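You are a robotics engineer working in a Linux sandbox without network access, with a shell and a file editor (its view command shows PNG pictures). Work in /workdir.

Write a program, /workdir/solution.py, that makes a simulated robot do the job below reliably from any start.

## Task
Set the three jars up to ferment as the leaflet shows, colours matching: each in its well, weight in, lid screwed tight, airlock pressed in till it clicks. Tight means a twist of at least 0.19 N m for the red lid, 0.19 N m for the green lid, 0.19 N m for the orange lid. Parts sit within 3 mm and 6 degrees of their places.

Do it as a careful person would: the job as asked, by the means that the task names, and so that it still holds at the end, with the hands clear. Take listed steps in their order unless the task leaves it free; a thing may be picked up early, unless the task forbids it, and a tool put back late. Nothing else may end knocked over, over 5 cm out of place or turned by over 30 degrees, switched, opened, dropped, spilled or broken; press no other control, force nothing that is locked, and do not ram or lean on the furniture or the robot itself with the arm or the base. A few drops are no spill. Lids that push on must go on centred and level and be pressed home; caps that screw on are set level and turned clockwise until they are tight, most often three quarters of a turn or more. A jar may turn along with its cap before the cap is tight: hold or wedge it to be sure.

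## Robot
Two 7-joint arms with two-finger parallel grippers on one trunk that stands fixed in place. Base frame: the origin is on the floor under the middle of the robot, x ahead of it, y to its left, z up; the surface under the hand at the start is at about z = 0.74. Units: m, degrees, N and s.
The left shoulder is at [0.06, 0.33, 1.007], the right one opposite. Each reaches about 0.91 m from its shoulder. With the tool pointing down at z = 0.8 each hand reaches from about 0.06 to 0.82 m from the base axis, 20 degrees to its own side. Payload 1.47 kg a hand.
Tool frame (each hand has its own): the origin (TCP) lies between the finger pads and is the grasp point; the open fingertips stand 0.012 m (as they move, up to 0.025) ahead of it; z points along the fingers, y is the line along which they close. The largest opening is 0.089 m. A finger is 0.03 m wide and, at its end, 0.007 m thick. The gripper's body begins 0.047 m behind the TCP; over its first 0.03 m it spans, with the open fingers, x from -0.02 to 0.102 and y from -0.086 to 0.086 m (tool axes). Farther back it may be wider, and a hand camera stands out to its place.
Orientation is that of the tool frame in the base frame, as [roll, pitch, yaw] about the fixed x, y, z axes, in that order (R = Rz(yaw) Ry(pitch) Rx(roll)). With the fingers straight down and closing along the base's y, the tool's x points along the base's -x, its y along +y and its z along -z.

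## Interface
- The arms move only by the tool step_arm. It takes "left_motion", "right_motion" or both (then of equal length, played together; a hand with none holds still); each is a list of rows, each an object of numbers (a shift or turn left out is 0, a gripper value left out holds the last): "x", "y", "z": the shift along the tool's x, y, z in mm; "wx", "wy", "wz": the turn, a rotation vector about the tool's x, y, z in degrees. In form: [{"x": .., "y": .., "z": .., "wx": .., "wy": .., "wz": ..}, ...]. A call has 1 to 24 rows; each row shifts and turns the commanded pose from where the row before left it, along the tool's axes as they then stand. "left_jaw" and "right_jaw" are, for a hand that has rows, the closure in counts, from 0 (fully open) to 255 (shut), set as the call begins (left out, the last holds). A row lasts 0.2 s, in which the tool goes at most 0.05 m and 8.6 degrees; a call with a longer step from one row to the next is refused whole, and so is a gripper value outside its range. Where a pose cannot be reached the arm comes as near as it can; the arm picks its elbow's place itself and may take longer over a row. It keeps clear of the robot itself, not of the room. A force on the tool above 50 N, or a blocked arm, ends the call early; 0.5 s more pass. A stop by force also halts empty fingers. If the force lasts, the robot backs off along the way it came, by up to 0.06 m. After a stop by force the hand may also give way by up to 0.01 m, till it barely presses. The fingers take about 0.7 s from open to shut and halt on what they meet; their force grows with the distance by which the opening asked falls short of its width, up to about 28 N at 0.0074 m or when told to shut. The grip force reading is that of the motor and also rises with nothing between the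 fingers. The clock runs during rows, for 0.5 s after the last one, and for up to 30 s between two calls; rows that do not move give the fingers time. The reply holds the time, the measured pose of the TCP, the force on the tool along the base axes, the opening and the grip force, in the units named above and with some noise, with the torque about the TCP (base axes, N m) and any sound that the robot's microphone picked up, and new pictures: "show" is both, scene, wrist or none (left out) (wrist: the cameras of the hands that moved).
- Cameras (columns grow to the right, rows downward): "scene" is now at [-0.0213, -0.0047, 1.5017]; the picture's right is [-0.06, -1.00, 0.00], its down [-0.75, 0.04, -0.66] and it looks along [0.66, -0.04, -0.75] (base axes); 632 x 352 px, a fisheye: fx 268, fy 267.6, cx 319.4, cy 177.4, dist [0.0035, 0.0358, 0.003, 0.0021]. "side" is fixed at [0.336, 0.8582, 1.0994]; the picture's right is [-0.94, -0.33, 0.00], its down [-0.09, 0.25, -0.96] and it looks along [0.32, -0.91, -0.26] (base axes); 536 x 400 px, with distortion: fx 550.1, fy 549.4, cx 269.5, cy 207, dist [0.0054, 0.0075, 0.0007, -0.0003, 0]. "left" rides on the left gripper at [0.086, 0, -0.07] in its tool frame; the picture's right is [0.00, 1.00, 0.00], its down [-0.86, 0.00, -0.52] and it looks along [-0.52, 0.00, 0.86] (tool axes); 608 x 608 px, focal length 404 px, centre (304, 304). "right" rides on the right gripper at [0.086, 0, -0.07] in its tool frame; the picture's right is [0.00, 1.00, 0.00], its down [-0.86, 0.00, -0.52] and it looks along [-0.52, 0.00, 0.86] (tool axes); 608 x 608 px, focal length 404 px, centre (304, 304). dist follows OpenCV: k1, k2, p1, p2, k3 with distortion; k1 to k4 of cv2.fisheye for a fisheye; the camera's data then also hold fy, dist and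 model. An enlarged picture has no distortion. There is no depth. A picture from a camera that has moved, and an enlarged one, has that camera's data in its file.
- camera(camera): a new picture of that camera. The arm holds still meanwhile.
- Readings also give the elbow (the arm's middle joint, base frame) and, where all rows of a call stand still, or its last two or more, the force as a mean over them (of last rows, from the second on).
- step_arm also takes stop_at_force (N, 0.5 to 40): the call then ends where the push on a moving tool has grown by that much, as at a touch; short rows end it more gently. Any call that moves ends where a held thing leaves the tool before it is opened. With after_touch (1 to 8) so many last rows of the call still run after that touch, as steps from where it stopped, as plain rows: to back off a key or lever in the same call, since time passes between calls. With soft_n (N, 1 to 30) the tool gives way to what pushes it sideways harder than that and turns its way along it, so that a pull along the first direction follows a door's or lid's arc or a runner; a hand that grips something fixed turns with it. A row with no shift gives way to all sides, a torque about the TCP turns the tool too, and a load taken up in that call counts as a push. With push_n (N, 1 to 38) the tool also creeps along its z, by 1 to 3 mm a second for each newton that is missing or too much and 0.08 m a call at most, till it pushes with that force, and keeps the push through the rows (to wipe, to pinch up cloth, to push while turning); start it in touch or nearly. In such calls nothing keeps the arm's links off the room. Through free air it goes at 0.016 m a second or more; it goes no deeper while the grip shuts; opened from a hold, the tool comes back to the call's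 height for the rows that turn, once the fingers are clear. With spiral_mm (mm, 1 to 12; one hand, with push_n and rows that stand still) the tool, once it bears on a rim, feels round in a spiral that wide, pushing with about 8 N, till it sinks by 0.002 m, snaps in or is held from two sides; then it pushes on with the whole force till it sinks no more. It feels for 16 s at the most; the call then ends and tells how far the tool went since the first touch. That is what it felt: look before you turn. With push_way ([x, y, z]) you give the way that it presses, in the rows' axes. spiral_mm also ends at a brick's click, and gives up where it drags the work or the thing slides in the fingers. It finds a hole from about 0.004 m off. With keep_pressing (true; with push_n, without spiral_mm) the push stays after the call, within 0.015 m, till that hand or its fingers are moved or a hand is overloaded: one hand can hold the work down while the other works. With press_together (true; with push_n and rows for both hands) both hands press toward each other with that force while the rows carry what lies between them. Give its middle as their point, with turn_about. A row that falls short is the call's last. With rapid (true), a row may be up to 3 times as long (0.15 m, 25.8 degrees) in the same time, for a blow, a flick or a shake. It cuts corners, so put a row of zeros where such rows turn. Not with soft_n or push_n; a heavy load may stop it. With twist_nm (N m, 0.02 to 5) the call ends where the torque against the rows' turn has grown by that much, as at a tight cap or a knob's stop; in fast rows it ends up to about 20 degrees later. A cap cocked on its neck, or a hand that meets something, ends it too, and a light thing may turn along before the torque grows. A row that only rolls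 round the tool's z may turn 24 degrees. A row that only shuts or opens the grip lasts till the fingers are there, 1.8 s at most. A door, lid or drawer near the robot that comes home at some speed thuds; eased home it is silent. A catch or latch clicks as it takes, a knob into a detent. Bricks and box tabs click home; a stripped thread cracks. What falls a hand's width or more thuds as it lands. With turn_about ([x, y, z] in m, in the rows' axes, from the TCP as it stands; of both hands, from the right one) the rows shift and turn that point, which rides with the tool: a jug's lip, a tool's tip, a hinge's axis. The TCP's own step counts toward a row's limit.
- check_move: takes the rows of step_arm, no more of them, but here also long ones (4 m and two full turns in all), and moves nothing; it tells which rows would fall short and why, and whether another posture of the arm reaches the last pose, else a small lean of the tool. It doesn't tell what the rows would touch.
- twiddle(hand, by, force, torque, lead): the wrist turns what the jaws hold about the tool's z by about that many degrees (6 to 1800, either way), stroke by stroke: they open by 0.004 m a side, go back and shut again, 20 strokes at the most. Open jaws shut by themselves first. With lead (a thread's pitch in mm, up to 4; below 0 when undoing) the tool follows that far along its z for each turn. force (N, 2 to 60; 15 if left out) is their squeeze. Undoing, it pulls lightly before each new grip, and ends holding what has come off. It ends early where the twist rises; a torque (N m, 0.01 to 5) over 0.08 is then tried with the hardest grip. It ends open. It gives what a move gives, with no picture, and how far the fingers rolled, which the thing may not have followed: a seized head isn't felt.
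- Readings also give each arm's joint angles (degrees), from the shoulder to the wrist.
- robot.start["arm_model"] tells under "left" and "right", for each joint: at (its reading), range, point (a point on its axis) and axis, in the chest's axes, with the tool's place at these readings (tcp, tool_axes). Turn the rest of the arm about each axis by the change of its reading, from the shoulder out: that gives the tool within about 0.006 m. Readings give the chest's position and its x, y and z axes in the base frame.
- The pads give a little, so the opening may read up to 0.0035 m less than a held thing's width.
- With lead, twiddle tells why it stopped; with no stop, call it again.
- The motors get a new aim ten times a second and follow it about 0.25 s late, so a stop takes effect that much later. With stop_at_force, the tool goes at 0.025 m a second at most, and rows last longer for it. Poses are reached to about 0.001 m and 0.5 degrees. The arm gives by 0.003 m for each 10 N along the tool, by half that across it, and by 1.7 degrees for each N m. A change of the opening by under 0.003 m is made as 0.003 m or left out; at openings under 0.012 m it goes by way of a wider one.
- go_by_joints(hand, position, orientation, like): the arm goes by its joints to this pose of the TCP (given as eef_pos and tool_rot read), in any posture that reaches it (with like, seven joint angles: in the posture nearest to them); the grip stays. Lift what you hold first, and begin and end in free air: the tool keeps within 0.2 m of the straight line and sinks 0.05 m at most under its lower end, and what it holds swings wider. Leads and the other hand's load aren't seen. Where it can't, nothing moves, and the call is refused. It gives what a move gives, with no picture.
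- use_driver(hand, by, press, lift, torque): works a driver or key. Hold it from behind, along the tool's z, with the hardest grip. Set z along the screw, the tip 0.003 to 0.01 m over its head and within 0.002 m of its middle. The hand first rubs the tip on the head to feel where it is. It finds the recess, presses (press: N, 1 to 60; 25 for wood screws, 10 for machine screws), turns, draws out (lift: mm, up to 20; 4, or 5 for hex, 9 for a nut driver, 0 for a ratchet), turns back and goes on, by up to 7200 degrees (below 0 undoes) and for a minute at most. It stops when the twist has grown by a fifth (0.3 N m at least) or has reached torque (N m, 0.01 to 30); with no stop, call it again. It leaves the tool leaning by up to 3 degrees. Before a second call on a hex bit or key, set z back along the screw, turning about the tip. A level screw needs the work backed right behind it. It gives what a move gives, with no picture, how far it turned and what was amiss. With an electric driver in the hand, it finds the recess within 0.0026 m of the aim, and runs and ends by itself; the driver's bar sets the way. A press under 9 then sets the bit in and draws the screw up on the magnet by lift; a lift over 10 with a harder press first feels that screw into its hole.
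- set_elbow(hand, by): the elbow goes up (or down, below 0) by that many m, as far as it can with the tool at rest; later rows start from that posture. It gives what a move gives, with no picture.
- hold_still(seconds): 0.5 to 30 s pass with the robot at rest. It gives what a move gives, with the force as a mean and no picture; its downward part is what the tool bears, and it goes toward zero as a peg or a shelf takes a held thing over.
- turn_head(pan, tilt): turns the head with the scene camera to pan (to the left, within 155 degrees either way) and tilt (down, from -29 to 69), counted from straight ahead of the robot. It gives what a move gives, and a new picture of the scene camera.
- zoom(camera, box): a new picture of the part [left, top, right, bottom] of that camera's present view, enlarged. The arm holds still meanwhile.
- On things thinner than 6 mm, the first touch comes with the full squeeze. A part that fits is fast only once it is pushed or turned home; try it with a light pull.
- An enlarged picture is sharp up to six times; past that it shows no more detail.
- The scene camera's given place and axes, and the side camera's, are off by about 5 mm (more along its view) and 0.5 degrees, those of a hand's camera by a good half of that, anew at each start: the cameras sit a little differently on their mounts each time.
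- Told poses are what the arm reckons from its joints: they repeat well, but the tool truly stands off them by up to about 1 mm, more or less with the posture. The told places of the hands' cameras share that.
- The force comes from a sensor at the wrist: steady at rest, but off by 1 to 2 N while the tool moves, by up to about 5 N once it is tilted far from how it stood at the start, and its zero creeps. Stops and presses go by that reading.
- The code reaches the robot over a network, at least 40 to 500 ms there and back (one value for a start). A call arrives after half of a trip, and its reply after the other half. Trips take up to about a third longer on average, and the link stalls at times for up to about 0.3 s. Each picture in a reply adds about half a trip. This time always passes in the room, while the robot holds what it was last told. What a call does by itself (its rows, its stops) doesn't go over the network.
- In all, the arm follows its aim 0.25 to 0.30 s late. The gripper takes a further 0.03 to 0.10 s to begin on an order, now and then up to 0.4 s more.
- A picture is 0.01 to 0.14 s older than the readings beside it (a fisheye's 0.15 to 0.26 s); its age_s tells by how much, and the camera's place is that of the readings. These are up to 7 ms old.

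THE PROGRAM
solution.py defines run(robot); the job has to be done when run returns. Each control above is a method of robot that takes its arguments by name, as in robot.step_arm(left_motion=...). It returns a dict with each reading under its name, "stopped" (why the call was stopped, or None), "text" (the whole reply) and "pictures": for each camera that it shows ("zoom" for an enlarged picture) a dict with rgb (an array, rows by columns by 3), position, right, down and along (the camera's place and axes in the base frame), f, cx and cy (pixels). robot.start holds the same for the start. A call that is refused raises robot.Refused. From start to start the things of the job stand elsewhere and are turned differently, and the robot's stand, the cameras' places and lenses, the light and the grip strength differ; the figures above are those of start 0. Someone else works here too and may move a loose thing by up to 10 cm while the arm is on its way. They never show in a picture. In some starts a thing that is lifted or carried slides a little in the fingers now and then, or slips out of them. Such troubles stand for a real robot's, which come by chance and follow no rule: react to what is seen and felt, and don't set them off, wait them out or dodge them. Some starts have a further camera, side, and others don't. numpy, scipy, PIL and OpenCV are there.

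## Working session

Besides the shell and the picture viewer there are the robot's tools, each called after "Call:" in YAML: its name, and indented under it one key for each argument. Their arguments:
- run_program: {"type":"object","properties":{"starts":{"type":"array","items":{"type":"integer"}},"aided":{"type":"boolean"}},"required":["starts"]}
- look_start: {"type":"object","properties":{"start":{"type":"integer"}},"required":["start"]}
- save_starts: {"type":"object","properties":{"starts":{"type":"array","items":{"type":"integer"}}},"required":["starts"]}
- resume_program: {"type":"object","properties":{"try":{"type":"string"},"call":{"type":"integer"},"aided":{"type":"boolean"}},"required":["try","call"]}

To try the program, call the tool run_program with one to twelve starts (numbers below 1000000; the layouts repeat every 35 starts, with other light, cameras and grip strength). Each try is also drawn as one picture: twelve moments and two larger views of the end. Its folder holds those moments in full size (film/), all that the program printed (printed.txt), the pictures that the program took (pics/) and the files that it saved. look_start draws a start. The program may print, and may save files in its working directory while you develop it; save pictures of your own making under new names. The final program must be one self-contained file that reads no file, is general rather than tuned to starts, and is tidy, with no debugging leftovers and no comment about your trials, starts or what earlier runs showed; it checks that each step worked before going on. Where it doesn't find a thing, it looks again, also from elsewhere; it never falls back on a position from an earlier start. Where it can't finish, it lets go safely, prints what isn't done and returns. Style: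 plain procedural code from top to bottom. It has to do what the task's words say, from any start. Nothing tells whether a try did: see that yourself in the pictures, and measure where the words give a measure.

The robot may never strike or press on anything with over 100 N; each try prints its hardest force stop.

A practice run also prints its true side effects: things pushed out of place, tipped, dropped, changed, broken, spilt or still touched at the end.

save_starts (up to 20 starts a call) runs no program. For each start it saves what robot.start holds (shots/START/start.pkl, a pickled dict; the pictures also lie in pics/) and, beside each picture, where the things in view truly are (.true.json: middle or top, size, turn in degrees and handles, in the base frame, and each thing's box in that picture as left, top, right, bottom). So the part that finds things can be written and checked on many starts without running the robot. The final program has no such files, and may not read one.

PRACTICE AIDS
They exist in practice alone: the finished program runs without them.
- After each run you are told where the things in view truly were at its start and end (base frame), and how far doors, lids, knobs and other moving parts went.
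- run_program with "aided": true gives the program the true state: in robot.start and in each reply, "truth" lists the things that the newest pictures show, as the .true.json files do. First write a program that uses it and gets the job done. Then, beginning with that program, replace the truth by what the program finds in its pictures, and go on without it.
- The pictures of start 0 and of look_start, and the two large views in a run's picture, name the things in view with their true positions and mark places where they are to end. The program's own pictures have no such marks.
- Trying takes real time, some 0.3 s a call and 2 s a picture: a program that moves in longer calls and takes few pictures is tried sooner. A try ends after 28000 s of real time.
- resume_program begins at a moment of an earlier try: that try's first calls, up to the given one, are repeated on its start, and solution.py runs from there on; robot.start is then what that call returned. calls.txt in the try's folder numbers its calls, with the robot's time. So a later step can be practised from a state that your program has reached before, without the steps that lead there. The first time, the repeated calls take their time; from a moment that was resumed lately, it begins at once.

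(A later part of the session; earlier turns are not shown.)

```bash
cd /workdir && sed -n 1,420p solution.py
```

```text
"""Sets three jars up to ferment: jars into their wells, then weights, lids and airlocks."""
import itertools
import math

import cv2
import numpy as np
from scipy.optimize import least_squares
from scipy.spatial.transform import Rotation

COLOURS = ("red", "green", "orange")
UP = np.array([0.0, 0.0, 1.0])

# The robot. A hand's attitude is its heading (where its camera side points) and its lean from
# straight down toward that heading, so the fingers always close along a level line.
SIDE = {"left": 1.0, "right": -1.0}
SHOULDER = {"left": np.array([0.06, 0.33, 1.007]), "right": np.array([0.06, -0.33, 1.007])}
OTHER = {"left": "right", "right": "left"}
TCP, CAMERA = np.zeros(3), np.array([0.086, 0.0, -0.07])
FULL_GAP = 0.089
# The least distance from the wrist to the shoulder at which the arm still moves freely.
FOLDED = 0.185
# How far the aim of a pushing hand is shifted along x, y and z for each N that is amiss.
GIVE = np.array([0.0003, 0.0003, 0.0005])

# Heights above the table and sizes of the parts, in m.
TABLE = 0.74
BOARD_TOP, WELL_FLOOR, WELL_PITCH = 0.028, 0.008, 0.105
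JAR_HEIGHT, JAR_RADIUS, VEG_TOP = 0.108, 0.0315, 0.070
WEIGHT_HEIGHT, KNOB_WIDTH = 0.022, 0.014
LID_HEIGHT, LID_RADIUS = 0.020, 0.030
AIRLOCK_HEIGHT, AIRLOCK_FOOT = 0.083, 0.012
RIM = TABLE + WELL_FLOOR + JAR_HEIGHT

state = {}


class Trouble(Exception):
    """A step did not go as it should."""


def at(point, z):
    return np.array([point[0], point[1], z], float)


def apart(a, b):
    return math.hypot(a[0] - b[0], a[1] - b[1])


def way(degrees):
    return np.array([math.cos(math.radians(degrees)), math.sin(math.radians(degrees)), 0.0])


def wrap(degrees):
    return (degrees + 180.0) % 360.0 - 180.0


# ---------------------------------------------------------------------------------------- moving

def call(name, **given):
    """Runs a control of the robot, keeps its readings and counts the clicks that were heard."""
    try:
        reply = getattr(state["robot"], name)(**given)
    except state["robot"].Refused as refusal:
        raise Trouble(f"{name} was refused: {refusal}")
    if "left_eef_pos" in reply:
        state["reading"] = reply
    state["clicks"] += any(sound in reply["text"].partition("heard:")[2] for sound in ("snap", "click"))
    return reply


def reading(hand, name):
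    return np.array(state["reading"][f"{hand}_{name}"], float)


def measured(hand):
    return reading(hand, "eef_pos"), Rotation.from_euler("xyz", reading(hand, "tool_rot"), degrees=True).as_matrix()


def load(hand, point=TCP):
    """The force on the tool, and as a fourth value the twist about the upright line through a point of it."""
    force = reading(hand, "contact_force")
    torque = reading(hand, "wrist_torque") - np.cross(measured(hand)[1] @ point, force)
    return np.append(force, torque[2])


def attitude(heading, lean):
    return Rotation.from_euler("xyz", [180.0, -lean, heading], degrees=True).as_matrix()


def righting_lean(axis):
    """The lean at which this direction of the tool frame points up."""
    return math.degrees(math.atan2(axis[0], -axis[2]))


def bearing(hand, point):
    """The heading that points from the shoulder to the point."""
    return math.degrees(math.atan2(point[1] - SHOULDER[hand][1], point[0] - SHOULDER[hand][0]))


def stretch(hand, tcp, heading, lean):
    """How far the wrist is from the shoulder."""
    z = attitude(heading, lean)[:, 2]
    to_shoulder = SHOULDER[hand] - (tcp - 0.247 * z)
    along = to_shoulder @ z
    return math.hypot(along, np.linalg.norm(to_shoulder - along * z) - 0.076)


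def in_reach(hand, tcp, heading, lean, limit=0.630):
    return FOLDED <= stretch(hand, tcp, heading, lean) <= limit


def stretches(hand, *poses):
    """The stretches along the straight moves through these poses, each of x, y, z, heading and lean."""
    between = np.concatenate([np.linspace(first, second, 8)[1:] for first, second in zip(poses, poses[1:])])
    return [stretch(hand, pose[:3], pose[3], pose[4]) for pose in between]


def drawn_in(hand, tcp, heading, lean, limit):
    """The place, moved toward the shoulder as far as the arm's reach requires."""
    places = [tcp - back * way(bearing(hand, tcp)) for back in np.arange(0.0, 0.15, 0.005)]
    return next((place for place in places if stretch(hand, place, heading, lean) <= limit), tcp)


def least_lean(hand, tcp, off_heading=0.0, limit=0.630):
    for lean in range(60):
        if in_reach(hand, tcp, bearing(hand, tcp) + off_heading, lean, limit):
            return float(lean)
    raise Trouble("it is out of reach")


def fingertip(gap):
    """The middle between the fingertips in the tool frame: they advance as they close."""
    return np.array([0.0, 0.0, math.sqrt(0.055 ** 2 - (0.0355 - (FULL_GAP - gap) / 2) ** 2) - 0.030])


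def place_of(hand, point=TCP):
    """Where a point of the tool frame is commanded to be."""
    aim = state[hand]
    return aim["position"] + aim["axes"] @ point


def follow_reading(hand, share):
    """Draws the record of the commanded pose toward the measured one."""
    aim = state[hand]
    position, axes = measured(hand)
    shift = position - aim["position"]
    turn = Rotation.from_matrix(axes @ aim["axes"].T).as_rotvec()
    aim["position"] = aim["position"] + shift * (1.0 if np.linalg.norm(shift) > 0.0016 else share)
    turn = turn * (1.0 if np.linalg.norm(turn) > 0.012 else share)
    aim["axes"] = Rotation.from_rotvec(turn).as_matrix() @ aim["axes"]


def move(hand, goal, heading=None, lean=None, point=TCP, step=0.04, turn=7.0, gap=None, free=True, **options):
    """Takes a point of the tool frame straight to the goal. A free move has to arrive; any other may be stopped."""
    aim = state[hand]
    start, heading0, lean0 = place_of(hand, point), aim["heading"], aim["lean"]
    heading = heading0 if heading is None else heading
    lean = lean0 if lean is None else lean
    swing = math.hypot(heading - heading0, lean - lean0)
    length = np.linalg.norm(goal - start) + math.radians(swing) * np.linalg.norm(point)
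    count = max(1, math.ceil(length / step), math.ceil(swing / turn))
    if gap is not None:
        options[f"{hand}_jaw"] = int(round(255 * (1 - gap / FULL_GAP)))

    def pose_at(share):
        h, l = heading0 + share * (heading - heading0), lean0 + share * (lean - lean0)
        axes = attitude(h, l)
        return {"position": start + share * (goal - start) - axes @ point, "axes": axes, "heading": h, "lean": l}

    for first in range(0, count, 24):
        last, rows = min(first + 24, count), []
        for k in range(first, last):
            pose = pose_at((k + 1) / count)
            shift = aim["axes"].T @ (pose["position"] - aim["position"]) * 1000
            roll = Rotation.from_matrix(aim["axes"].T @ pose["axes"]).as_rotvec(degrees=True)
            rows.append(dict(zip(("x", "y", "z", "wx", "wy", "wz"), map(float, [*shift, *roll]))))
            aim = pose
        reply = call("step_arm", **{f"{hand}_motion": rows}, **options)
        position, axes = measured(hand)

        def miss(pose):
            off = Rotation.from_matrix(axes @ pose["axes"].T).magnitude()
            return np.linalg.norm(position - pose["position"]) + 0.1 * off

        short = miss(aim) > 0.008
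        if reply["stopped"] or (short and free):
            aim = min((pose_at(s) for s in np.linspace(first / count, last / count, 200)), key=miss)
        state[hand] = aim
        if "now the measured one" in (reply["stopped"] or ""):
            follow_reading(hand, 1.0)
        elif free:
            follow_reading(hand, 0.2)
        if "left the tool" in (reply["stopped"] or ""):
            raise Trouble("it slipped out of the fingers")
        if free and (reply["stopped"] or short):
            raise Trouble(f"the {hand} arm did not get through: {reply['stopped'] or 'out of reach'}")
        if reply["stopped"]:
            break
    return reply


def lower(hand, z, point, force, step=0.005, **options):
    """Lowers a point of the tool to a height, or until it meets something; gives the height reached."""
    move(hand, at(place_of(hand, point), z), point=point, step=step, free=False, stop_at_force=force, **options)
    return place_of(hand, point)[2]


def press(hand, zero, most, depth):
    """Presses down in small steps, giving way sideways, till it clicks, bears with so many N or has gone so deep."""
    clicks, floor, force = state["clicks"], place_of(hand)[2] - depth, load(hand) - zero
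    while state["clicks"] == clicks and force[2] < most and place_of(hand)[2] > floor:
        move(hand, place_of(hand) + at(GIVE * force[:3], -0.002), step=0.0015, free=False)
        force = load(hand) - zero
    move(hand, measured(hand)[0], step=0.004, free=False)


def lift(hand, z, point=TCP, step=0.03, **options):
    return move(hand, at(place_of(hand, point), z), point=point, step=step, **options)


def set_gap(hand, gap, **options):
    """Sets the fingers and gives the opening that they reach."""
    jaw = {f"{hand}_motion": [{"z": 0.0}] * 3, f"{hand}_jaw": int(round(255 * (1 - gap / FULL_GAP)))}
    call("step_arm", **jaw, **options)
    return float(reading(hand, "finger_gap"))


def swing_to(hand, position, heading, lean):
    """Goes by the joints into the plain elbow-up posture."""
    like = [-SIDE[hand] * bearing(hand, position), 0.0, 0.0, 110.0, 0.0, 70.0, 0.0]
    reply = call("go_by_joints", hand=hand, position=[float(v) for v in position],
                 orientation=[180.0, -float(lean), float(heading)], like=like)
    state[hand] = dict(position=np.array(position, float), axes=attitude(heading, lean), heading=heading, lean=lean)
    follow_reading(hand, 0.0)
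    if reply["stopped"]:
        raise Trouble(f"the {hand} arm did not get through: {reply['stopped']}")


def travel(hand, goal, heading, lean, height, point=TCP, **options):
    """Up to a clear height, across, and down to the goal."""
    if place_of(hand, point)[2] < height - 0.003:
        lift(hand, height, point)
    move(hand, at(goal, max(height, goal[2])), heading, lean, point, **options)
    if goal[2] < height - 0.003:
        move(hand, goal, point=point)


# ---------------------------------------------------------------------------------------- seeing

# A thing is a dict of kind, colour, foot and axis. Its shape is a list of convex turned parts:
# (radius, height above the foot) pairs, and the look of that part, with {} for the thing's colour.
RING = [(0.0429, 0.0)], "{}"
BAND = [(0.032, 0.074), (0.032, 0.081)], "{} jar"
GLASS = [(0.0309, 0.005), (0.0309, 0.087), (0.0266, 0.108)], "grey"
DISC = [(0.0194, 0.0), (0.02055, 0.0012), (0.02055, 0.0088), (0.0194, 0.010)], "glass"
SKIRT = [(0.03025, 0.0), (0.03025, 0.0158)], "{}"
GROMMET = [(0.0104, 0.016), (0.0104, 0.020)], "dark"
CAP = [(0.0165, 0.075), (0.0165, 0.081), (0.0145, 0.083)], "{}"
SHAPE = {
    "well": [RING, ([(0.036, 0.0002)], None)],
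    "jar": [([(0.026, 0.004), (0.026, 0.068)], "{} jar"), BAND],
    "mouth": [GLASS, ([(0.024, 0.070)], None)],
    "weight": [DISC, ([(0.007, 0.010), (0.007, 0.022)], "glass")],
    "lid": [SKIRT, GROMMET],
    "airlock": [CAP, ([(0.014, 0.038), (0.014, 0.075)], "white"), ([(0.008, 0.016), (0.008, 0.038)], "white"),
                ([(0.0045, 0.0), (0.0045, 0.016)], "white")],
}
EDGES = {"well": [RING], "jar": [BAND], "mouth": [GLASS], "weight": [DISC], "lid": [SKIRT, GROMMET], "airlock": [CAP]}
OUTLINE_POINTS = 90
# The tilts at which a thing comes to rest, each with the height of its foot above the table.
RESTS = {
    "well": [(0, BOARD_TOP)],
    "jar": [(0, 0.0), (90, JAR_RADIUS), (36, 0.023)],
    "weight": [(0, 0.0), (90, 0.021), (139, 0.021), (180, 0.022)],
    "lid": [(0, 0.0), (90, LID_RADIUS), (180, 0.020)],
    "airlock": [(0, AIRLOCK_FOOT), (88, 0.014)],
}


def ramp(values, low, high):
    return np.clip((values - low) / (high - low), 0.0, 1.0)


def develop(taken, camera):
    """Adds to a picture how much each pixel has of each look, judged against the colour of the table."""
    picture = {key: np.array(taken[key], float) for key in ("position", "right", "down", "along", "f", "cx", "cy")}
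    smooth = cv2.GaussianBlur(taken["rgb"].astype(np.float32), (0, 0), 0.8)
    if camera not in state["table"]:
        lit = smooth[smooth[..., 1] > 0.6 * np.median(smooth[..., 1])]
        blue = np.log((lit[:, 2] + 6) / (lit[:, 0] + 6))
        state["table"][camera] = np.median(lit[abs(blue - np.percentile(blue, 80)) < 0.12], 0)
    r, g, b = np.moveaxis(np.log((smooth + 6) / (state["table"][camera] + 6)), -1, 0)
    light, warm, yellow = g, r - g, g - b
    # Where the red channel is overexposed it is taken to be as strong as the rest of the hue suggests.
    warm = warm + np.maximum(0.85 * yellow - warm, 0) * ramp(smooth[..., 0], 245, 252)
    picture["hue"] = smooth / state["table"][camera] @ np.array([[0, 1, 0], [0.3, -1, 1], [0, 0, -1]], np.float32)
    wood = ramp(abs(warm - 0.48), 0.11, 0.07) * ramp(yellow, 0.33, 0.42)
    pale = ramp(yellow + np.maximum(warm, 0), 0.36, 0.27)
    picture["shows"] = {
        "red": ramp(warm - yellow, 0.35, 0.75),
        "green": ramp(yellow - 1.5 * warm, 0.4, 0.8),
        "orange": ramp(np.minimum(warm, yellow + 0.05), 0.53, 0.66),
        "red jar": ramp(warm - yellow, 0.03, 0.18) * ramp(yellow - 0.15 * warm, 0.19, 0.12),
        "green jar": ramp(yellow, 0.17, 0.25) * ramp(yellow - warm, 0.02, 0.1) * ramp(warm, 0.37, 0.27),
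        "orange jar": ramp(warm - 0.5 * yellow, 0.16, 0.3) * ramp(yellow - 0.15 * warm, 0.09, 0.16) * (1 - wood),
        "glass": ramp(yellow - warm, 0.04, 0.10) * pale * ramp(light, -0.65, -0.4),
        "grey": ramp(light, -0.1, -0.35) * ramp(warm, 0.5, 0.35) * ramp(yellow, 0.45, 0.3),
        "white": ramp(light, 0.0, 0.2) * ramp(warm, 0.03, 0.08) * ramp(warm + yellow, 0.75, 0.55),
        "dark": ramp(np.maximum(r, g), -0.15, -0.6),
    }
    return picture


def remounted(picture, mount):
    """The picture with its camera shifted and turned, in the camera's own axes."""
    axes = np.stack([picture["right"], picture["down"], picture["along"]], 1)
    right, down, along = (axes @ Rotation.from_rotvec(mount[3:]).as_matrix()).T
    return dict(picture, position=picture["position"] + axes @ mount[:3], right=right, down=down, along=along)


def project(picture, points):
    ray = points - picture["position"]
    depth = np.maximum(ray @ picture["along"], 0.02)
    flat = np.stack([ray @ picture["right"], ray @ picture["down"]], -1) / depth[..., None]
    return flat * picture["f"] + [picture["cx"], picture["cy"]]


def in_view(picture, pixels, margin):
    return ((pixels > margin) & (pixels < np.array(picture["hue"].shape[1::-1]) - margin)).all(-1)


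def sample(image, pixels):
    return cv2.remap(image, (pixels - 0.5).astype(np.float32), None, cv2.INTER_LINEAR)


def across(axis):
    """Two unit vectors square to the axis and to each other."""
    first = np.cross(axis, [0.6, 0.8, 0.01] if abs(axis[2]) > 0.5 else UP)
    first /= np.linalg.norm(first)
    return np.array([first, np.cross(axis, first)])


def surface(thing, profile, count=72):
    angles = np.arange(count) * 2 * np.pi / count
    outward = np.stack([np.cos(angles), np.sin(angles)], 1) @ across(thing["axis"])
    return np.concatenate([thing["foot"] + height * thing["axis"] + radius * outward for radius, height in profile])


def middle(thing):
    """The middle of a thing's main part."""
    return thing["foot"] + thing["axis"] * np.mean([height for _, height in SHAPE[thing["kind"]][0][0]])


def upright(thing):
    return thing["axis"][2] > math.cos(math.radians(5))


def rings(thing):
    """The thing's outer shape as (radius, height) pairs."""
    if thing["kind"] == "jar":
        return [(JAR_RADIUS, 0.0), (JAR_RADIUS, 0.044), (JAR_RADIUS, 0.087), (0.027, JAR_HEIGHT)]
    return [ring for profile, _ in SHAPE[thing["kind"]] for ring in profile]


def hull(thing):
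    return surface(thing, rings(thing), 16)


def likeness(picture, thing, shifts):
    """How well the picture shows the thing, from 0 to 1, at each of these shifts of its place."""
    centre = project(picture, middle(thing))
    spots = project(picture, middle(thing) + shifts)
    if not in_view(picture, spots, -40).any():
        return np.zeros(len(shifts))
    pieces = []
    for part in SHAPE[thing["kind"]]:
        points, look = surface(thing, part[0], 24), part[1] and part[1].format(thing["colour"])
        staves = [points[[k, (k + 1) % 24, 24 + k, 24 + (k + 1) % 24]] for k in range(24)] if part is BAND else [points]
        nearness = points.mean(0) @ (picture["position"] - middle(thing))
        pieces += [(nearness, project(picture, stave) - centre, look) for stave in staves]
    looks = list(dict.fromkeys([None] + [look for _, _, look in pieces]))
    size = max(np.abs(corners).max() for _, corners, _ in pieces)
    scale = min(1.0, 40 / size)
    border = int(size * scale / 6) + 2
    half = int(size * scale) + border + 1
    drawing = np.zeros((2 * half + 1, 2 * half + 1), np.uint8)
    for _, corners, look in sorted(pieces, key=lambda piece: piece[0]):
        outline = cv2.convexHull(np.round((corners * scale + half) * 16).astype(np.int32))
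        cv2.fillConvexPoly(drawing, outline, looks.index(look), shift=4)
    spots = np.clip(spots, -200, 850) * scale
    corner = spots.min(0) - half - 1
    window = np.array([[scale, 0, scale / 2 - corner[0]], [0, scale, scale / 2 - corner[1]]])
    extent = tuple(int(v) for v in spots.max(0) - corner + half + 3)
    answers = []
    for number, look in enumerate(looks):
        inside = (drawing == number).astype(np.float32)
        if look and inside.sum() > 0.04 * np.count_nonzero(drawing):
            around = cv2.dilate(inside, cv2.getStructuringElement(cv2.MORPH_ELLIPSE, (2 * border + 1,) * 2)) - inside
            seen = cv2.warpAffine(picture["shows"][look], window, extent)
            answers.append(cv2.matchTemplate(seen, inside / inside.sum() - around / around.sum(), cv2.TM_CCORR))
    return sample(np.mean(answers[:1] + answers, 0), (spots - corner - half + 0.5)[:, None])[:, 0]


def grid(half, step, axes=np.eye(3)[:2]):
    line = np.arange(-round(half / step), round(half / step) + 1) * step
    return np.stack(np.meshgrid(*[line] * len(axes)), -1).reshape(-1, len(axes)) @ axes


def search(pictures, poses, shifts):
    """The pose, with one of the shifts, that the pictures show best. It comes with its score."""
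    best = None
    for pose in poses:
        scores = np.mean([likeness(picture, pose, shifts) for picture in pictures], 0)
        scores *= 1.0 if upright(pose) else 0.85
        if best is None or scores.max() > best["score"]:
            best = dict(pose, foot=pose["foot"] + shifts[scores.argmax()], score=float(scores.max()))
    return best


def posed(thing, place, axis):
```

```bash
cd /workdir && sed -n 420,860p solution.py
```

```text
def posed(thing, place, axis):
    """The thing with the middle of its main part at this place."""
    thing = dict(thing, axis=axis)
    return dict(thing, foot=thing["foot"] + place - middle(thing))


def seen_at(picture, pixel, z):
    """The point at this height that a pixel shows."""
    flat = (pixel - [picture["cx"], picture["cy"]]) / picture["f"]
    ray = picture["along"] + flat @ [picture["right"], picture["down"]]
    return picture["position"] + ray * (z - picture["position"][2]) / ray[2]


def resting_poses(thing, picture, pixel, rests, floor=TABLE, step=20):
    """The thing in each of these rests and in every direction, at this spot of the picture."""
    poses = []
    for tilt, height in rests:
        for heading in range(0, 360, step) if tilt % 180 else [0]:
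            axis = UP * math.cos(math.radians(tilt)) + way(heading) * math.sin(math.radians(tilt))
            z = middle(dict(thing, foot=UP * (floor + height), axis=axis))[2]
            poses.append(posed(thing, seen_at(picture, pixel, z), axis))
    return poses


def on_table(point):
    return 0.27 < point[0] < 1.02 and abs(point[1]) < 0.66


def pixels_per_metre(picture):
    return picture["f"] / (picture["position"][2] - TABLE)


def papers(picture):
    """The outlines of the large white patches."""
    white = (picture["shows"]["white"] > 0.5).astype(np.uint8)
    outlines = cv2.findContours(white, cv2.RETR_EXTERNAL, cv2.CHAIN_APPROX_NONE)[0]
    return [outline for outline in outlines if cv2.contourArea(outline) > (0.07 * pixels_per_metre(picture)) ** 2]


def covered(picture, outlines, margin):
    """A mask of the outlines' hulls, widened by so many m on the table."""
    mask = np.zeros(picture["hue"].shape[:2], np.float32)
    for outline in outlines:
        corners = cv2.convexHull(outline.astype(np.int32))
        cv2.fillConvexPoly(mask, corners, 1.0)
        cv2.polylines(mask, [corners], True, 1.0, 1 + int(2 * margin * pixels_per_metre(picture)))
    return mask


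def sightings(picture, thing, others):
    """The places where the picture shows something like the thing, but for the others and the leaflet's drawings."""
    taken = covered(picture, [project(picture, hull(other)) for other in others], 0.0)
    paper = covered(picture, papers(picture), 0.006)
    reach, found = int(0.02 * pixels_per_metre(picture)), []
    look = SHAPE[thing["kind"]][0][1].format(thing["colour"])
    crowd = cv2.GaussianBlur(picture["shows"][look] * (1 - taken), (0, 0), reach / 2)
    peaks = (crowd > 0.06) & (crowd >= cv2.dilate(crowd, np.ones((2 * reach + 1,) * 2, np.uint8)))
    pixels = cv2.connectedComponentsWithStats(peaks.astype(np.uint8))[3][1:]
    for pixel, rest in itertools.product(pixels, RESTS[thing["kind"]]):
        poses = resting_poses(thing, picture, pixel, [rest])
        if not on_table(middle(poses[0])):
            continue
        pose = search([picture], poses, grid(0.048 if thing["kind"] == "well" else 0.03, 0.002))
        if pose["score"] > 0.25:
            poses = resting_poses(thing, picture, project(picture, middle(pose)), [rest])
            pose = search([picture], poses, grid(0.012, 0.001))
            spots = project(picture, np.array([[middle(pose), at(pose["foot"], TABLE + 0.01)]]))
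            if pose["score"] > 0.35 and sample(taken, spots)[0, 0] + sample(paper, spots)[0, 1] < 0.5:
                found.append(pose)
    return found


def find_edges(picture, thing, part, reach):
    """Pairs points of a part's outline with the edges that lie within so many pixels across it."""
    points = surface(thing, part[0])
    corners = cv2.convexHull(project(picture, points).astype(np.float32), returnPoints=False)[:, 0]
    loop = points[np.append(corners, corners[0])]
    lengths = np.append(0, np.cumsum(np.linalg.norm(np.diff(project(picture, loop), axis=0), axis=1)))
    rows = np.arange(OUTLINE_POINTS)
    points = np.stack([np.interp(rows * lengths[-1] / OUTLINE_POINTS, lengths, column) for column in loop.T], 1)
    pixels = project(picture, points)
    normals = (np.roll(pixels, -1, 0) - np.roll(pixels, 1, 0)) @ [[0, -1], [1, 0]]
    normals /= np.linalg.norm(normals, axis=1, keepdims=True)
    steps = np.arange(-reach - 3, reach + 3.1, 0.5)
    lines = pixels[:, None] + steps[:, None] * normals[:, None]
    hues, own = sample(picture["hue"], lines), sample(picture["shows"][part[1].format(thing["colour"])], lines)
    change = np.linalg.norm(hues[:, 7:-3] - hues[:, 3:-7], axis=2)
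    ends = own[:, :-10] - own[:, 10:]
    best = 1 + (change * (0.1 + np.maximum(ends, 0)))[:, 1:-1].argmax(1)
    for _ in range(2):
        best = np.clip(best + np.argmax([change[rows, best + k] for k in (-1, 0, 1)], 0) - 1, 1, change.shape[1] - 2)
    before, peak, after = (change[rows, best + k] for k in (-1, 0, 1))
    fine = 0.5 * (before - after) / np.minimum(before + after - 2 * peak, -1e-6)
    edges = pixels + (steps[best + 5] + 0.5 * np.clip(fine, -1, 1))[:, None] * normals
    clear = (peak > 0.025) & (peak >= np.maximum(before, after)) & (ends[rows, best] > 0.15)
    clear &= in_view(picture, pixels, reach + 4)
    return points[clear], normals[clear], edges[clear]


def fit(pictures, thing, turns=(), reaches=(10, 5, 2)):
    """Shifts and turns the thing till its outline lies on the pictures' edges. Support is the share of it that does."""
    turns = 30 * np.reshape(turns, (-1, 3))
    for reach in reaches:
        pairs = [(picture, *find_edges(picture, thing, part, reach))
                 for picture in pictures for part in EDGES[thing["kind"]]]
        if sum(len(points) for _, points, _, _ in pairs) < 12:
            return dict(thing, support=0.0)
        centre = middle(thing)

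        def misses(change):
            shift, turn = change[:3], change[3:] @ turns
            return np.concatenate([
                ((project(picture, points + shift + np.cross(turn, points - centre)) - edges) * normals).sum(1)
                for picture, points, normals, edges in pairs])

        solved = least_squares(misses, np.zeros(3 + len(turns)), loss="cauchy", f_scale=reach / 6, x_scale=0.001)
        thing = posed(thing, centre + solved.x[:3], Rotation.from_rotvec(solved.x[3:] @ turns).apply(thing["axis"]))
    return dict(thing, support=np.count_nonzero(abs(solved.fun) < 0.8) / OUTLINE_POINTS / len(pairs))


def refind(picture, thing, spread):
    """The thing as the picture shows it, within so many m of where it is thought to be."""
    pose = search([picture], [thing], grid(spread, 0.001))
    fits = [fit([picture], pose, (), reaches) for reaches in ((10, 5, 2), (4, 2))]
    return max(fits, key=lambda fitted: fitted["support"])


def levelled(picture, thing, z):
    """The thing moved along the line of sight till its foot is at this height."""
    place = seen_at(picture, project(picture, middle(thing)), middle(thing)[2] + z - thing["foot"][2])
    return posed(thing, place, thing["axis"])


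def afloat(thing):
    """How far the thing's lowest point is from a surface that could bear it."""
    floors = np.array([0.0, BOARD_TOP, {"jar": WELL_FLOOR, "airlock": AIRLOCK_FOOT}.get(thing["kind"], 0.0)])
    return np.abs(hull(thing)[:, 2].min() - TABLE - floors).min()


def study(pictures, thing):
    """Works out from two views how a thing lies that is not plainly upright."""
    pixel, found = project(pictures[0], middle(thing)), []
    for floor in (TABLE, TABLE + BOARD_TOP):
        for rest in RESTS[thing["kind"]]:
            pose = search(pictures, resting_poses(thing, pictures[0], pixel, [rest], floor, 10), grid(0.012, 0.001))
            found.append((pose["score"], pose))
            for turns, doubt in (((), 0.0), (across(pose["axis"]), 0.04)):
                fitted = search(pictures, [fit(pictures, pose, turns, (12, 8, 5, 2))], np.zeros((1, 3)))
                merit = fitted["score"] + 0.3 * fitted["support"] - doubt - 20 * max(afloat(fitted) - 0.003, 0)
                found.append((merit, fitted))
    pose = max(found, key=lambda pair: pair[0])[1]
    return levelled(pictures[0], pose, pose["foot"][2] + max(0.0, TABLE - hull(pose)[:, 2].min()))


# --------------------------------------------------------------------------------------- finding

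HEAD_TILES = ([145, 110, 335, 255], [305, 110, 495, 255])
# The support from which a fit is believed: of a thing that is partly hidden, and of one in plain view.
LIKELY, SURE = 0.4, 0.6
# The scores from which a sighting counts, standing and fallen: many an edge looks somewhat like a part on its side.
PLAIN, FAINT = (0.45, 0.57), (0.3, 0.3)


def new_thing(kind, colour):
    return {"kind": kind, "colour": colour, "foot": np.zeros(3), "axis": UP, "lost": True, "placed": False,
            "sought": False, "missed": [], "tried": [], "fumbles": 0, "drags": 0, "shifts": 0}


def known(but=None):
    return [thing for thing in state["things"].values() if not thing["lost"] and thing is not but]


def well_of(thing):
    return state["wells"][thing["colour"]]["foot"]


def ceiling():
    """The height at which the TCP of an empty hand passes over everything."""
    return max([state["top"]] + [hull(thing)[:, 2].max() for thing in known(state["held"])]) + 0.042


def parking(hand):
    return np.array([0.42, 0.60 * SIDE[hand], 1.0])


def fly(hand, tcp, heading, lean, **options):
    """Takes an empty hand over everything to a place, drawing it in on the way where its reach requires that."""
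    aim, height = state[hand], ceiling()
    start = np.array([*aim["position"][:2], max(aim["position"][2], height), aim["heading"], aim["lean"]])
    end = np.array([*tcp[:2], max(tcp[2], height), heading, lean])
    via = (start + end) / 2
    if max(stretches(hand, start, end)) > 0.640:
        for _ in range(5):
            via[:3] -= 0.04 * way(bearing(hand, via))
            if max(stretches(hand, start, via, end)) <= 0.640:
                break
        travel(hand, via[:3], via[3], via[4], height, **options)
    travel(hand, tcp, heading, lean, height, **options)


def awkward(hand):
    """Whether the shoulder, the elbow or the wrist has come to bend the other way, so that the arm reaches less."""
    joints = reading(hand, "joint angles")
    return abs(joints[0]) > 90 or joints[3] < 20 or abs(joints[4]) > 135 or joints[5] < -25


def within_span(hand, place, z, most):
    """The point at this height over a place, moved to where the hand can stand well from the shoulder."""
    return at(SHOULDER[hand], z) + np.clip(apart(SHOULDER[hand], place), 0.32, most) * way(bearing(hand, place))


def unlock(hand):
    """Frees an arm that is at the end of a joint: it goes into its plain posture, high over where its hand is."""
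    place = within_span(hand, place_of(hand), 1.05, 0.6)
    swing_to(hand, place, bearing(hand, place), 0.0)


def park(hand):
    """Takes the hand out of the way, and the arm back into its plain posture."""
    place = parking(hand)
    if np.linalg.norm(place_of(hand) - place) > 0.02:
        try:
            fly(hand, place, bearing(hand, place), 0.0, step=0.045)
        except Trouble:
            unlock(hand)
            fly(hand, place, bearing(hand, place), 0.0, step=0.045)
    if awkward(hand):
        swing_to(hand, place, bearing(hand, place), 0.0)


def unfold():
    """Takes both arms from where they start into their plain posture, out of the head camera's way."""
    for hand in ("right", "left"):
        swing_to(hand, parking(hand), bearing(hand, parking(hand)), 0.0)


def go_over(hand, tcp, heading, lean, **options):
    """Makes this hand the working one, with the other out of the way, and takes it to a place."""
    park(OTHER[hand])
    state["hand"] = hand
    if awkward(hand):
        park(hand)
    fly(hand, tcp, heading, lean, **options)


def photograph(hand):
    return remounted(develop(call("camera", camera=hand)["pictures"][hand], hand), state["mount"][hand])


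def look_at(hand, place, aside=0.0):
    """A picture of a place and of a good 0.1 m around it."""
    tcp = within_span(hand, place, ceiling(), 0.78) + aside * way(bearing(hand, place) + 90)
    go_over(hand, tcp, bearing(hand, tcp), max(15.0, least_lean(hand, tcp)), gap=FULL_GAP)
    return photograph(hand)


def overlook(hand, place):
    """A picture from straight above a place."""
    camera, heading = at(place, ceiling() + 0.088), bearing(hand, place)
    lean = max(12.0, least_lean(hand, camera - attitude(heading, 12.0) @ CAMERA))
    go_over(hand, camera - attitude(heading, lean) @ CAMERA, heading, lean)
    return photograph(hand)


def outlooks():
    """Sets of pictures that cover the table, each from other places: from the head, then from the hands."""
    for pan in (0, 30, -30):
        for hand in SIDE:
            park(hand)
        call("turn_head", pan=pan, tilt=48)
        tiles = [develop(call("zoom", camera="scene", box=box)["pictures"]["zoom"], "scene") for box in HEAD_TILES]
        yield [dict(tile, position=tile["position"] + state["head shift"]) for tile in tiles]
    for hand, x in itertools.product(SIDE, (0.78, 0.5)):
        yield [look_at(hand, (x, y * SIDE[hand])) for y in (0.5, 0.3, 0.1)]


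def credit(pose):
    """A sighting's score, less where it was sought in vain before, and for a jar on the board, whose wood is alike."""
    misses = sum(apart(middle(pose), place) < 0.04 for place in pose["missed"])
    on_board = any(apart(middle(pose), well["foot"]) < 0.08 for well in state["wells"].values())
    return pose["score"] * 0.6 ** misses * (0.7 if on_board and pose["kind"] == "jar" else 1.0)


def notice(pictures, thing, least, within=math.inf):
    """Takes the best sighting, within so many m of where the thing was, for its pose. Tells whether there is one."""
    found = [pose for picture in pictures for pose in sightings(picture, thing, known(thing))
             if credit(pose) > least[0 if upright(pose) else 1] and apart(middle(pose), middle(thing)) < within]
    if found:
        thing.update(max(found, key=credit), lost=False)
    return bool(found)


def leaflet_discs(picture):
    """Upright cylinders that hold the leaflet, which leans back from its lower edge."""
    mask = covered(picture, papers(picture), 0.0)
    edge = [seen_at(picture, np.array([column, np.flatnonzero(mask[:, column])[-1]]), TABLE)
            for column in np.flatnonzero(mask.any(0))[::20]]
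    return [(max(x, 0.78) + back, y, 0.02, TABLE + 1.4 * back)
            for x, y, _ in edge if x > 0.7 for back in (0.025, 0.07, 0.11, 0.15)]


def survey():
    """Finds the wells, then the parts, the plainest kinds first so that they are not taken for others."""
    wells = state["wells"].values()
    for number, pictures in enumerate(outlooks()):
        if number == 0:
            state["fixtures"] = [disc for picture in pictures for disc in leaflet_discs(picture)]
        for thing in [*wells, *state["things"].values()]:
            if thing["lost"]:
                notice(pictures, thing, FAINT if thing["kind"] == "well" else PLAIN)
        if not any(thing["lost"] for thing in [*wells, *state["things"].values()]):
            break
    if any(well["lost"] for well in wells):
        raise Trouble("the wells are nowhere to be seen")
    # The weights are all alike: each is given to the jar on its side.
    weights = [state["things"]["weight", colour] for colour in COLOURS]
    weights.sort(key=lambda weight: apart(weight["foot"], SHOULDER["right"]))
    for weight, colour in zip(weights, COLOURS[::-1]):
        state["things"]["weight", colour] = dict(weight, colour=colour)


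def calibrate(hand):
    """Works out from several views of the wells' rings where they are and how the hand's camera sits on its mount."""
    wells = [state["wells"][colour] for colour in COLOURS]
    centre = at(wells[1]["foot"], 0.97) + [-0.075, 0.03 * SIDE[hand], 0.0]
    seen = []
    for aside, turn, lean in ((0.12, 0, 15), (0, -120, 0), (0, 0, 6), (0, 120, 0)):
        heading = bearing(hand, centre) + turn
        tcp = drawn_in(hand, centre + [0.0, aside * SIDE[hand], 0.0], heading, lean, 0.625)
        go_over(hand, tcp, heading, lean, turn=8.4)
        picture = photograph(hand)
        found = [refind(picture, well, 0.035) for well in wells]
        seen += [(picture, k, project(picture, ring["foot"])) for k, ring in enumerate(found) if ring["support"] > SURE]
    if len(seen) < 6:
        raise Trouble("the wells are not seen well enough")

    def centres(guess):
        return [at(guess[6:], TABLE + BOARD_TOP) + k * WELL_PITCH * way(guess[8]) for k in (-1, 0, 1)]

    def misses(guess):
        return np.concatenate([project(remounted(picture, guess[:6]), centres(guess)[k]) - pixel
                               for picture, k, pixel in seen])

    x, y, _ = wells[2]["foot"] - wells[0]["foot"]
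    first = [0, 0, 0, 0, 0, 0, *wells[1]["foot"][:2], math.degrees(math.atan2(y, x))]
    scales = [0.001] * 3 + [0.005] * 3 + [0.001, 0.001, 1]
    solved = least_squares(misses, first, x_scale=scales, loss="soft_l1", f_scale=0.5).x
    state["mount"][hand] = solved[:6]
    shift = centres(solved)[1] - wells[1]["foot"]
    state["head shift"] = state["head shift"] + shift
    state["fixtures"] = [(x + shift[0], y + shift[1], radius, top) for x, y, radius, top in state["fixtures"]]
    for thing in known():
        thing["foot"] = thing["foot"] + shift
    for well, place in zip(wells, centres(solved)):
        well["foot"] = place


def keep_track(picture, but=None):
    """Brings the places of the other loose things up to date, as far as the picture shows them."""
    for thing in known(but):
        if not thing["placed"] and in_view(picture, project(picture, middle(thing)), 40):
            pose = search([picture], [thing], grid(0.02, 0.001))
            if pose["score"] > 0.45:
                thing.update(pose)
            else:
                notice([picture], thing, PLAIN, 0.13)
    for thing in state["things"].values():
        if thing["lost"] and thing is not but:
            notice([picture], thing, PLAIN)


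def standing_airlocks():
    return [thing["foot"] for thing in known() if thing["kind"] == "airlock" and upright(thing)]


def find_stand():
    """Looks at the airlocks from above, where the leaflet is not behind them, and notes their stand as a fixture."""
    if standing_airlocks():
        keep_track(look_at("right", np.mean(standing_airlocks(), 0)))
    for first, second in itertools.combinations(standing_airlocks(), 2):
        state["fixtures"] += [(x, y, 0.034, TABLE + BOARD_TOP) for x, y, _ in np.linspace(first, second, 4)]


def perched(picture, thing):
    """Tells whether a weight or a lid has come to lie on top of a jar, and notes just where."""
    for jar in known(thing):
        if jar["kind"] == "jar" and jar["placed"] and thing["kind"] in ("weight", "lid"):
            pose = refind(picture, dict(thing, foot=at(jar["foot"], RIM), axis=UP), 0.03)
            if pose["score"] > 0.55 and pose["support"] > SURE and abs(pose["foot"][2] - RIM) < 0.01:
                thing.update(pose)
                return True
    return False


def locate(hand, thing):
    """Looks at the thing from near by, and from two more sides unless it plainly stands. Tells if it is there."""
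    picture, before = look_at(hand, middle(thing)), thing["axis"]
    if perched(picture, thing):
        return True
    if notice([picture], thing, FAINT, 0.16):
        keep_track(picture, thing)
        pose = fit([picture], thing)
        plain = pose["support"] > (LIKELY if thing["kind"] == "jar" else SURE)
        if plain and upright(thing) and abs(pose["foot"][2] - thing["foot"][2]) < 0.008:
            thing.update(levelled(picture, pose, thing["foot"][2]))
            return True
        pose = study([look_at(hand, middle(thing), aside) for aside in (0.05, -0.05)], thing)
        if thing["kind"] == "lid" and abs(before[2]) < 0.3 and pose["axis"] @ before < -0.7:
            # On its edge a lid looks much the same both ways round, so it is taken to face as it did.
            pose = posed(pose, middle(pose), -pose["axis"])
        # A poor likeness will do only once the whole table has been searched for a better one.
        if max(pose["score"], pose["support"]) > (0.35 if thing["sought"] else 0.55):
            thing.update(pose)
            return True
    thing["missed"].append(middle(thing))
    thing["lost"] = True
    return False


def find(thing):
    """Looks for the thing where it was last, and then all over the table."""
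    if not thing["lost"] and locate(taker(thing), thing):
        return
    for pictures in outlooks():
        for _ in range(2):
            if notice(pictures, thing, FAINT) and locate(taker(thing), thing):
                return
    thing.update(sought=True, missed=[])
    raise Trouble("it is nowhere to be seen")


# -------------------------------------------------------------------------------------- handling

# How a part is taken, standing and fallen: the point of the tool that goes onto its axis, that
# point's height above its foot, its width there, and the opening on the way in.
STANDING = {
    "jar": (TCP, 0.078, 0.0625, FULL_GAP),
    "weight": (fingertip(KNOB_WIDTH), 0.0165, KNOB_WIDTH, 0.036),
    "lid": (fingertip(0.060) - [0.006, 0.0, 0.0], 0.0, 0.060, 0.080),
    "airlock": (TCP, 0.073, 0.0325, 0.055),
}
```

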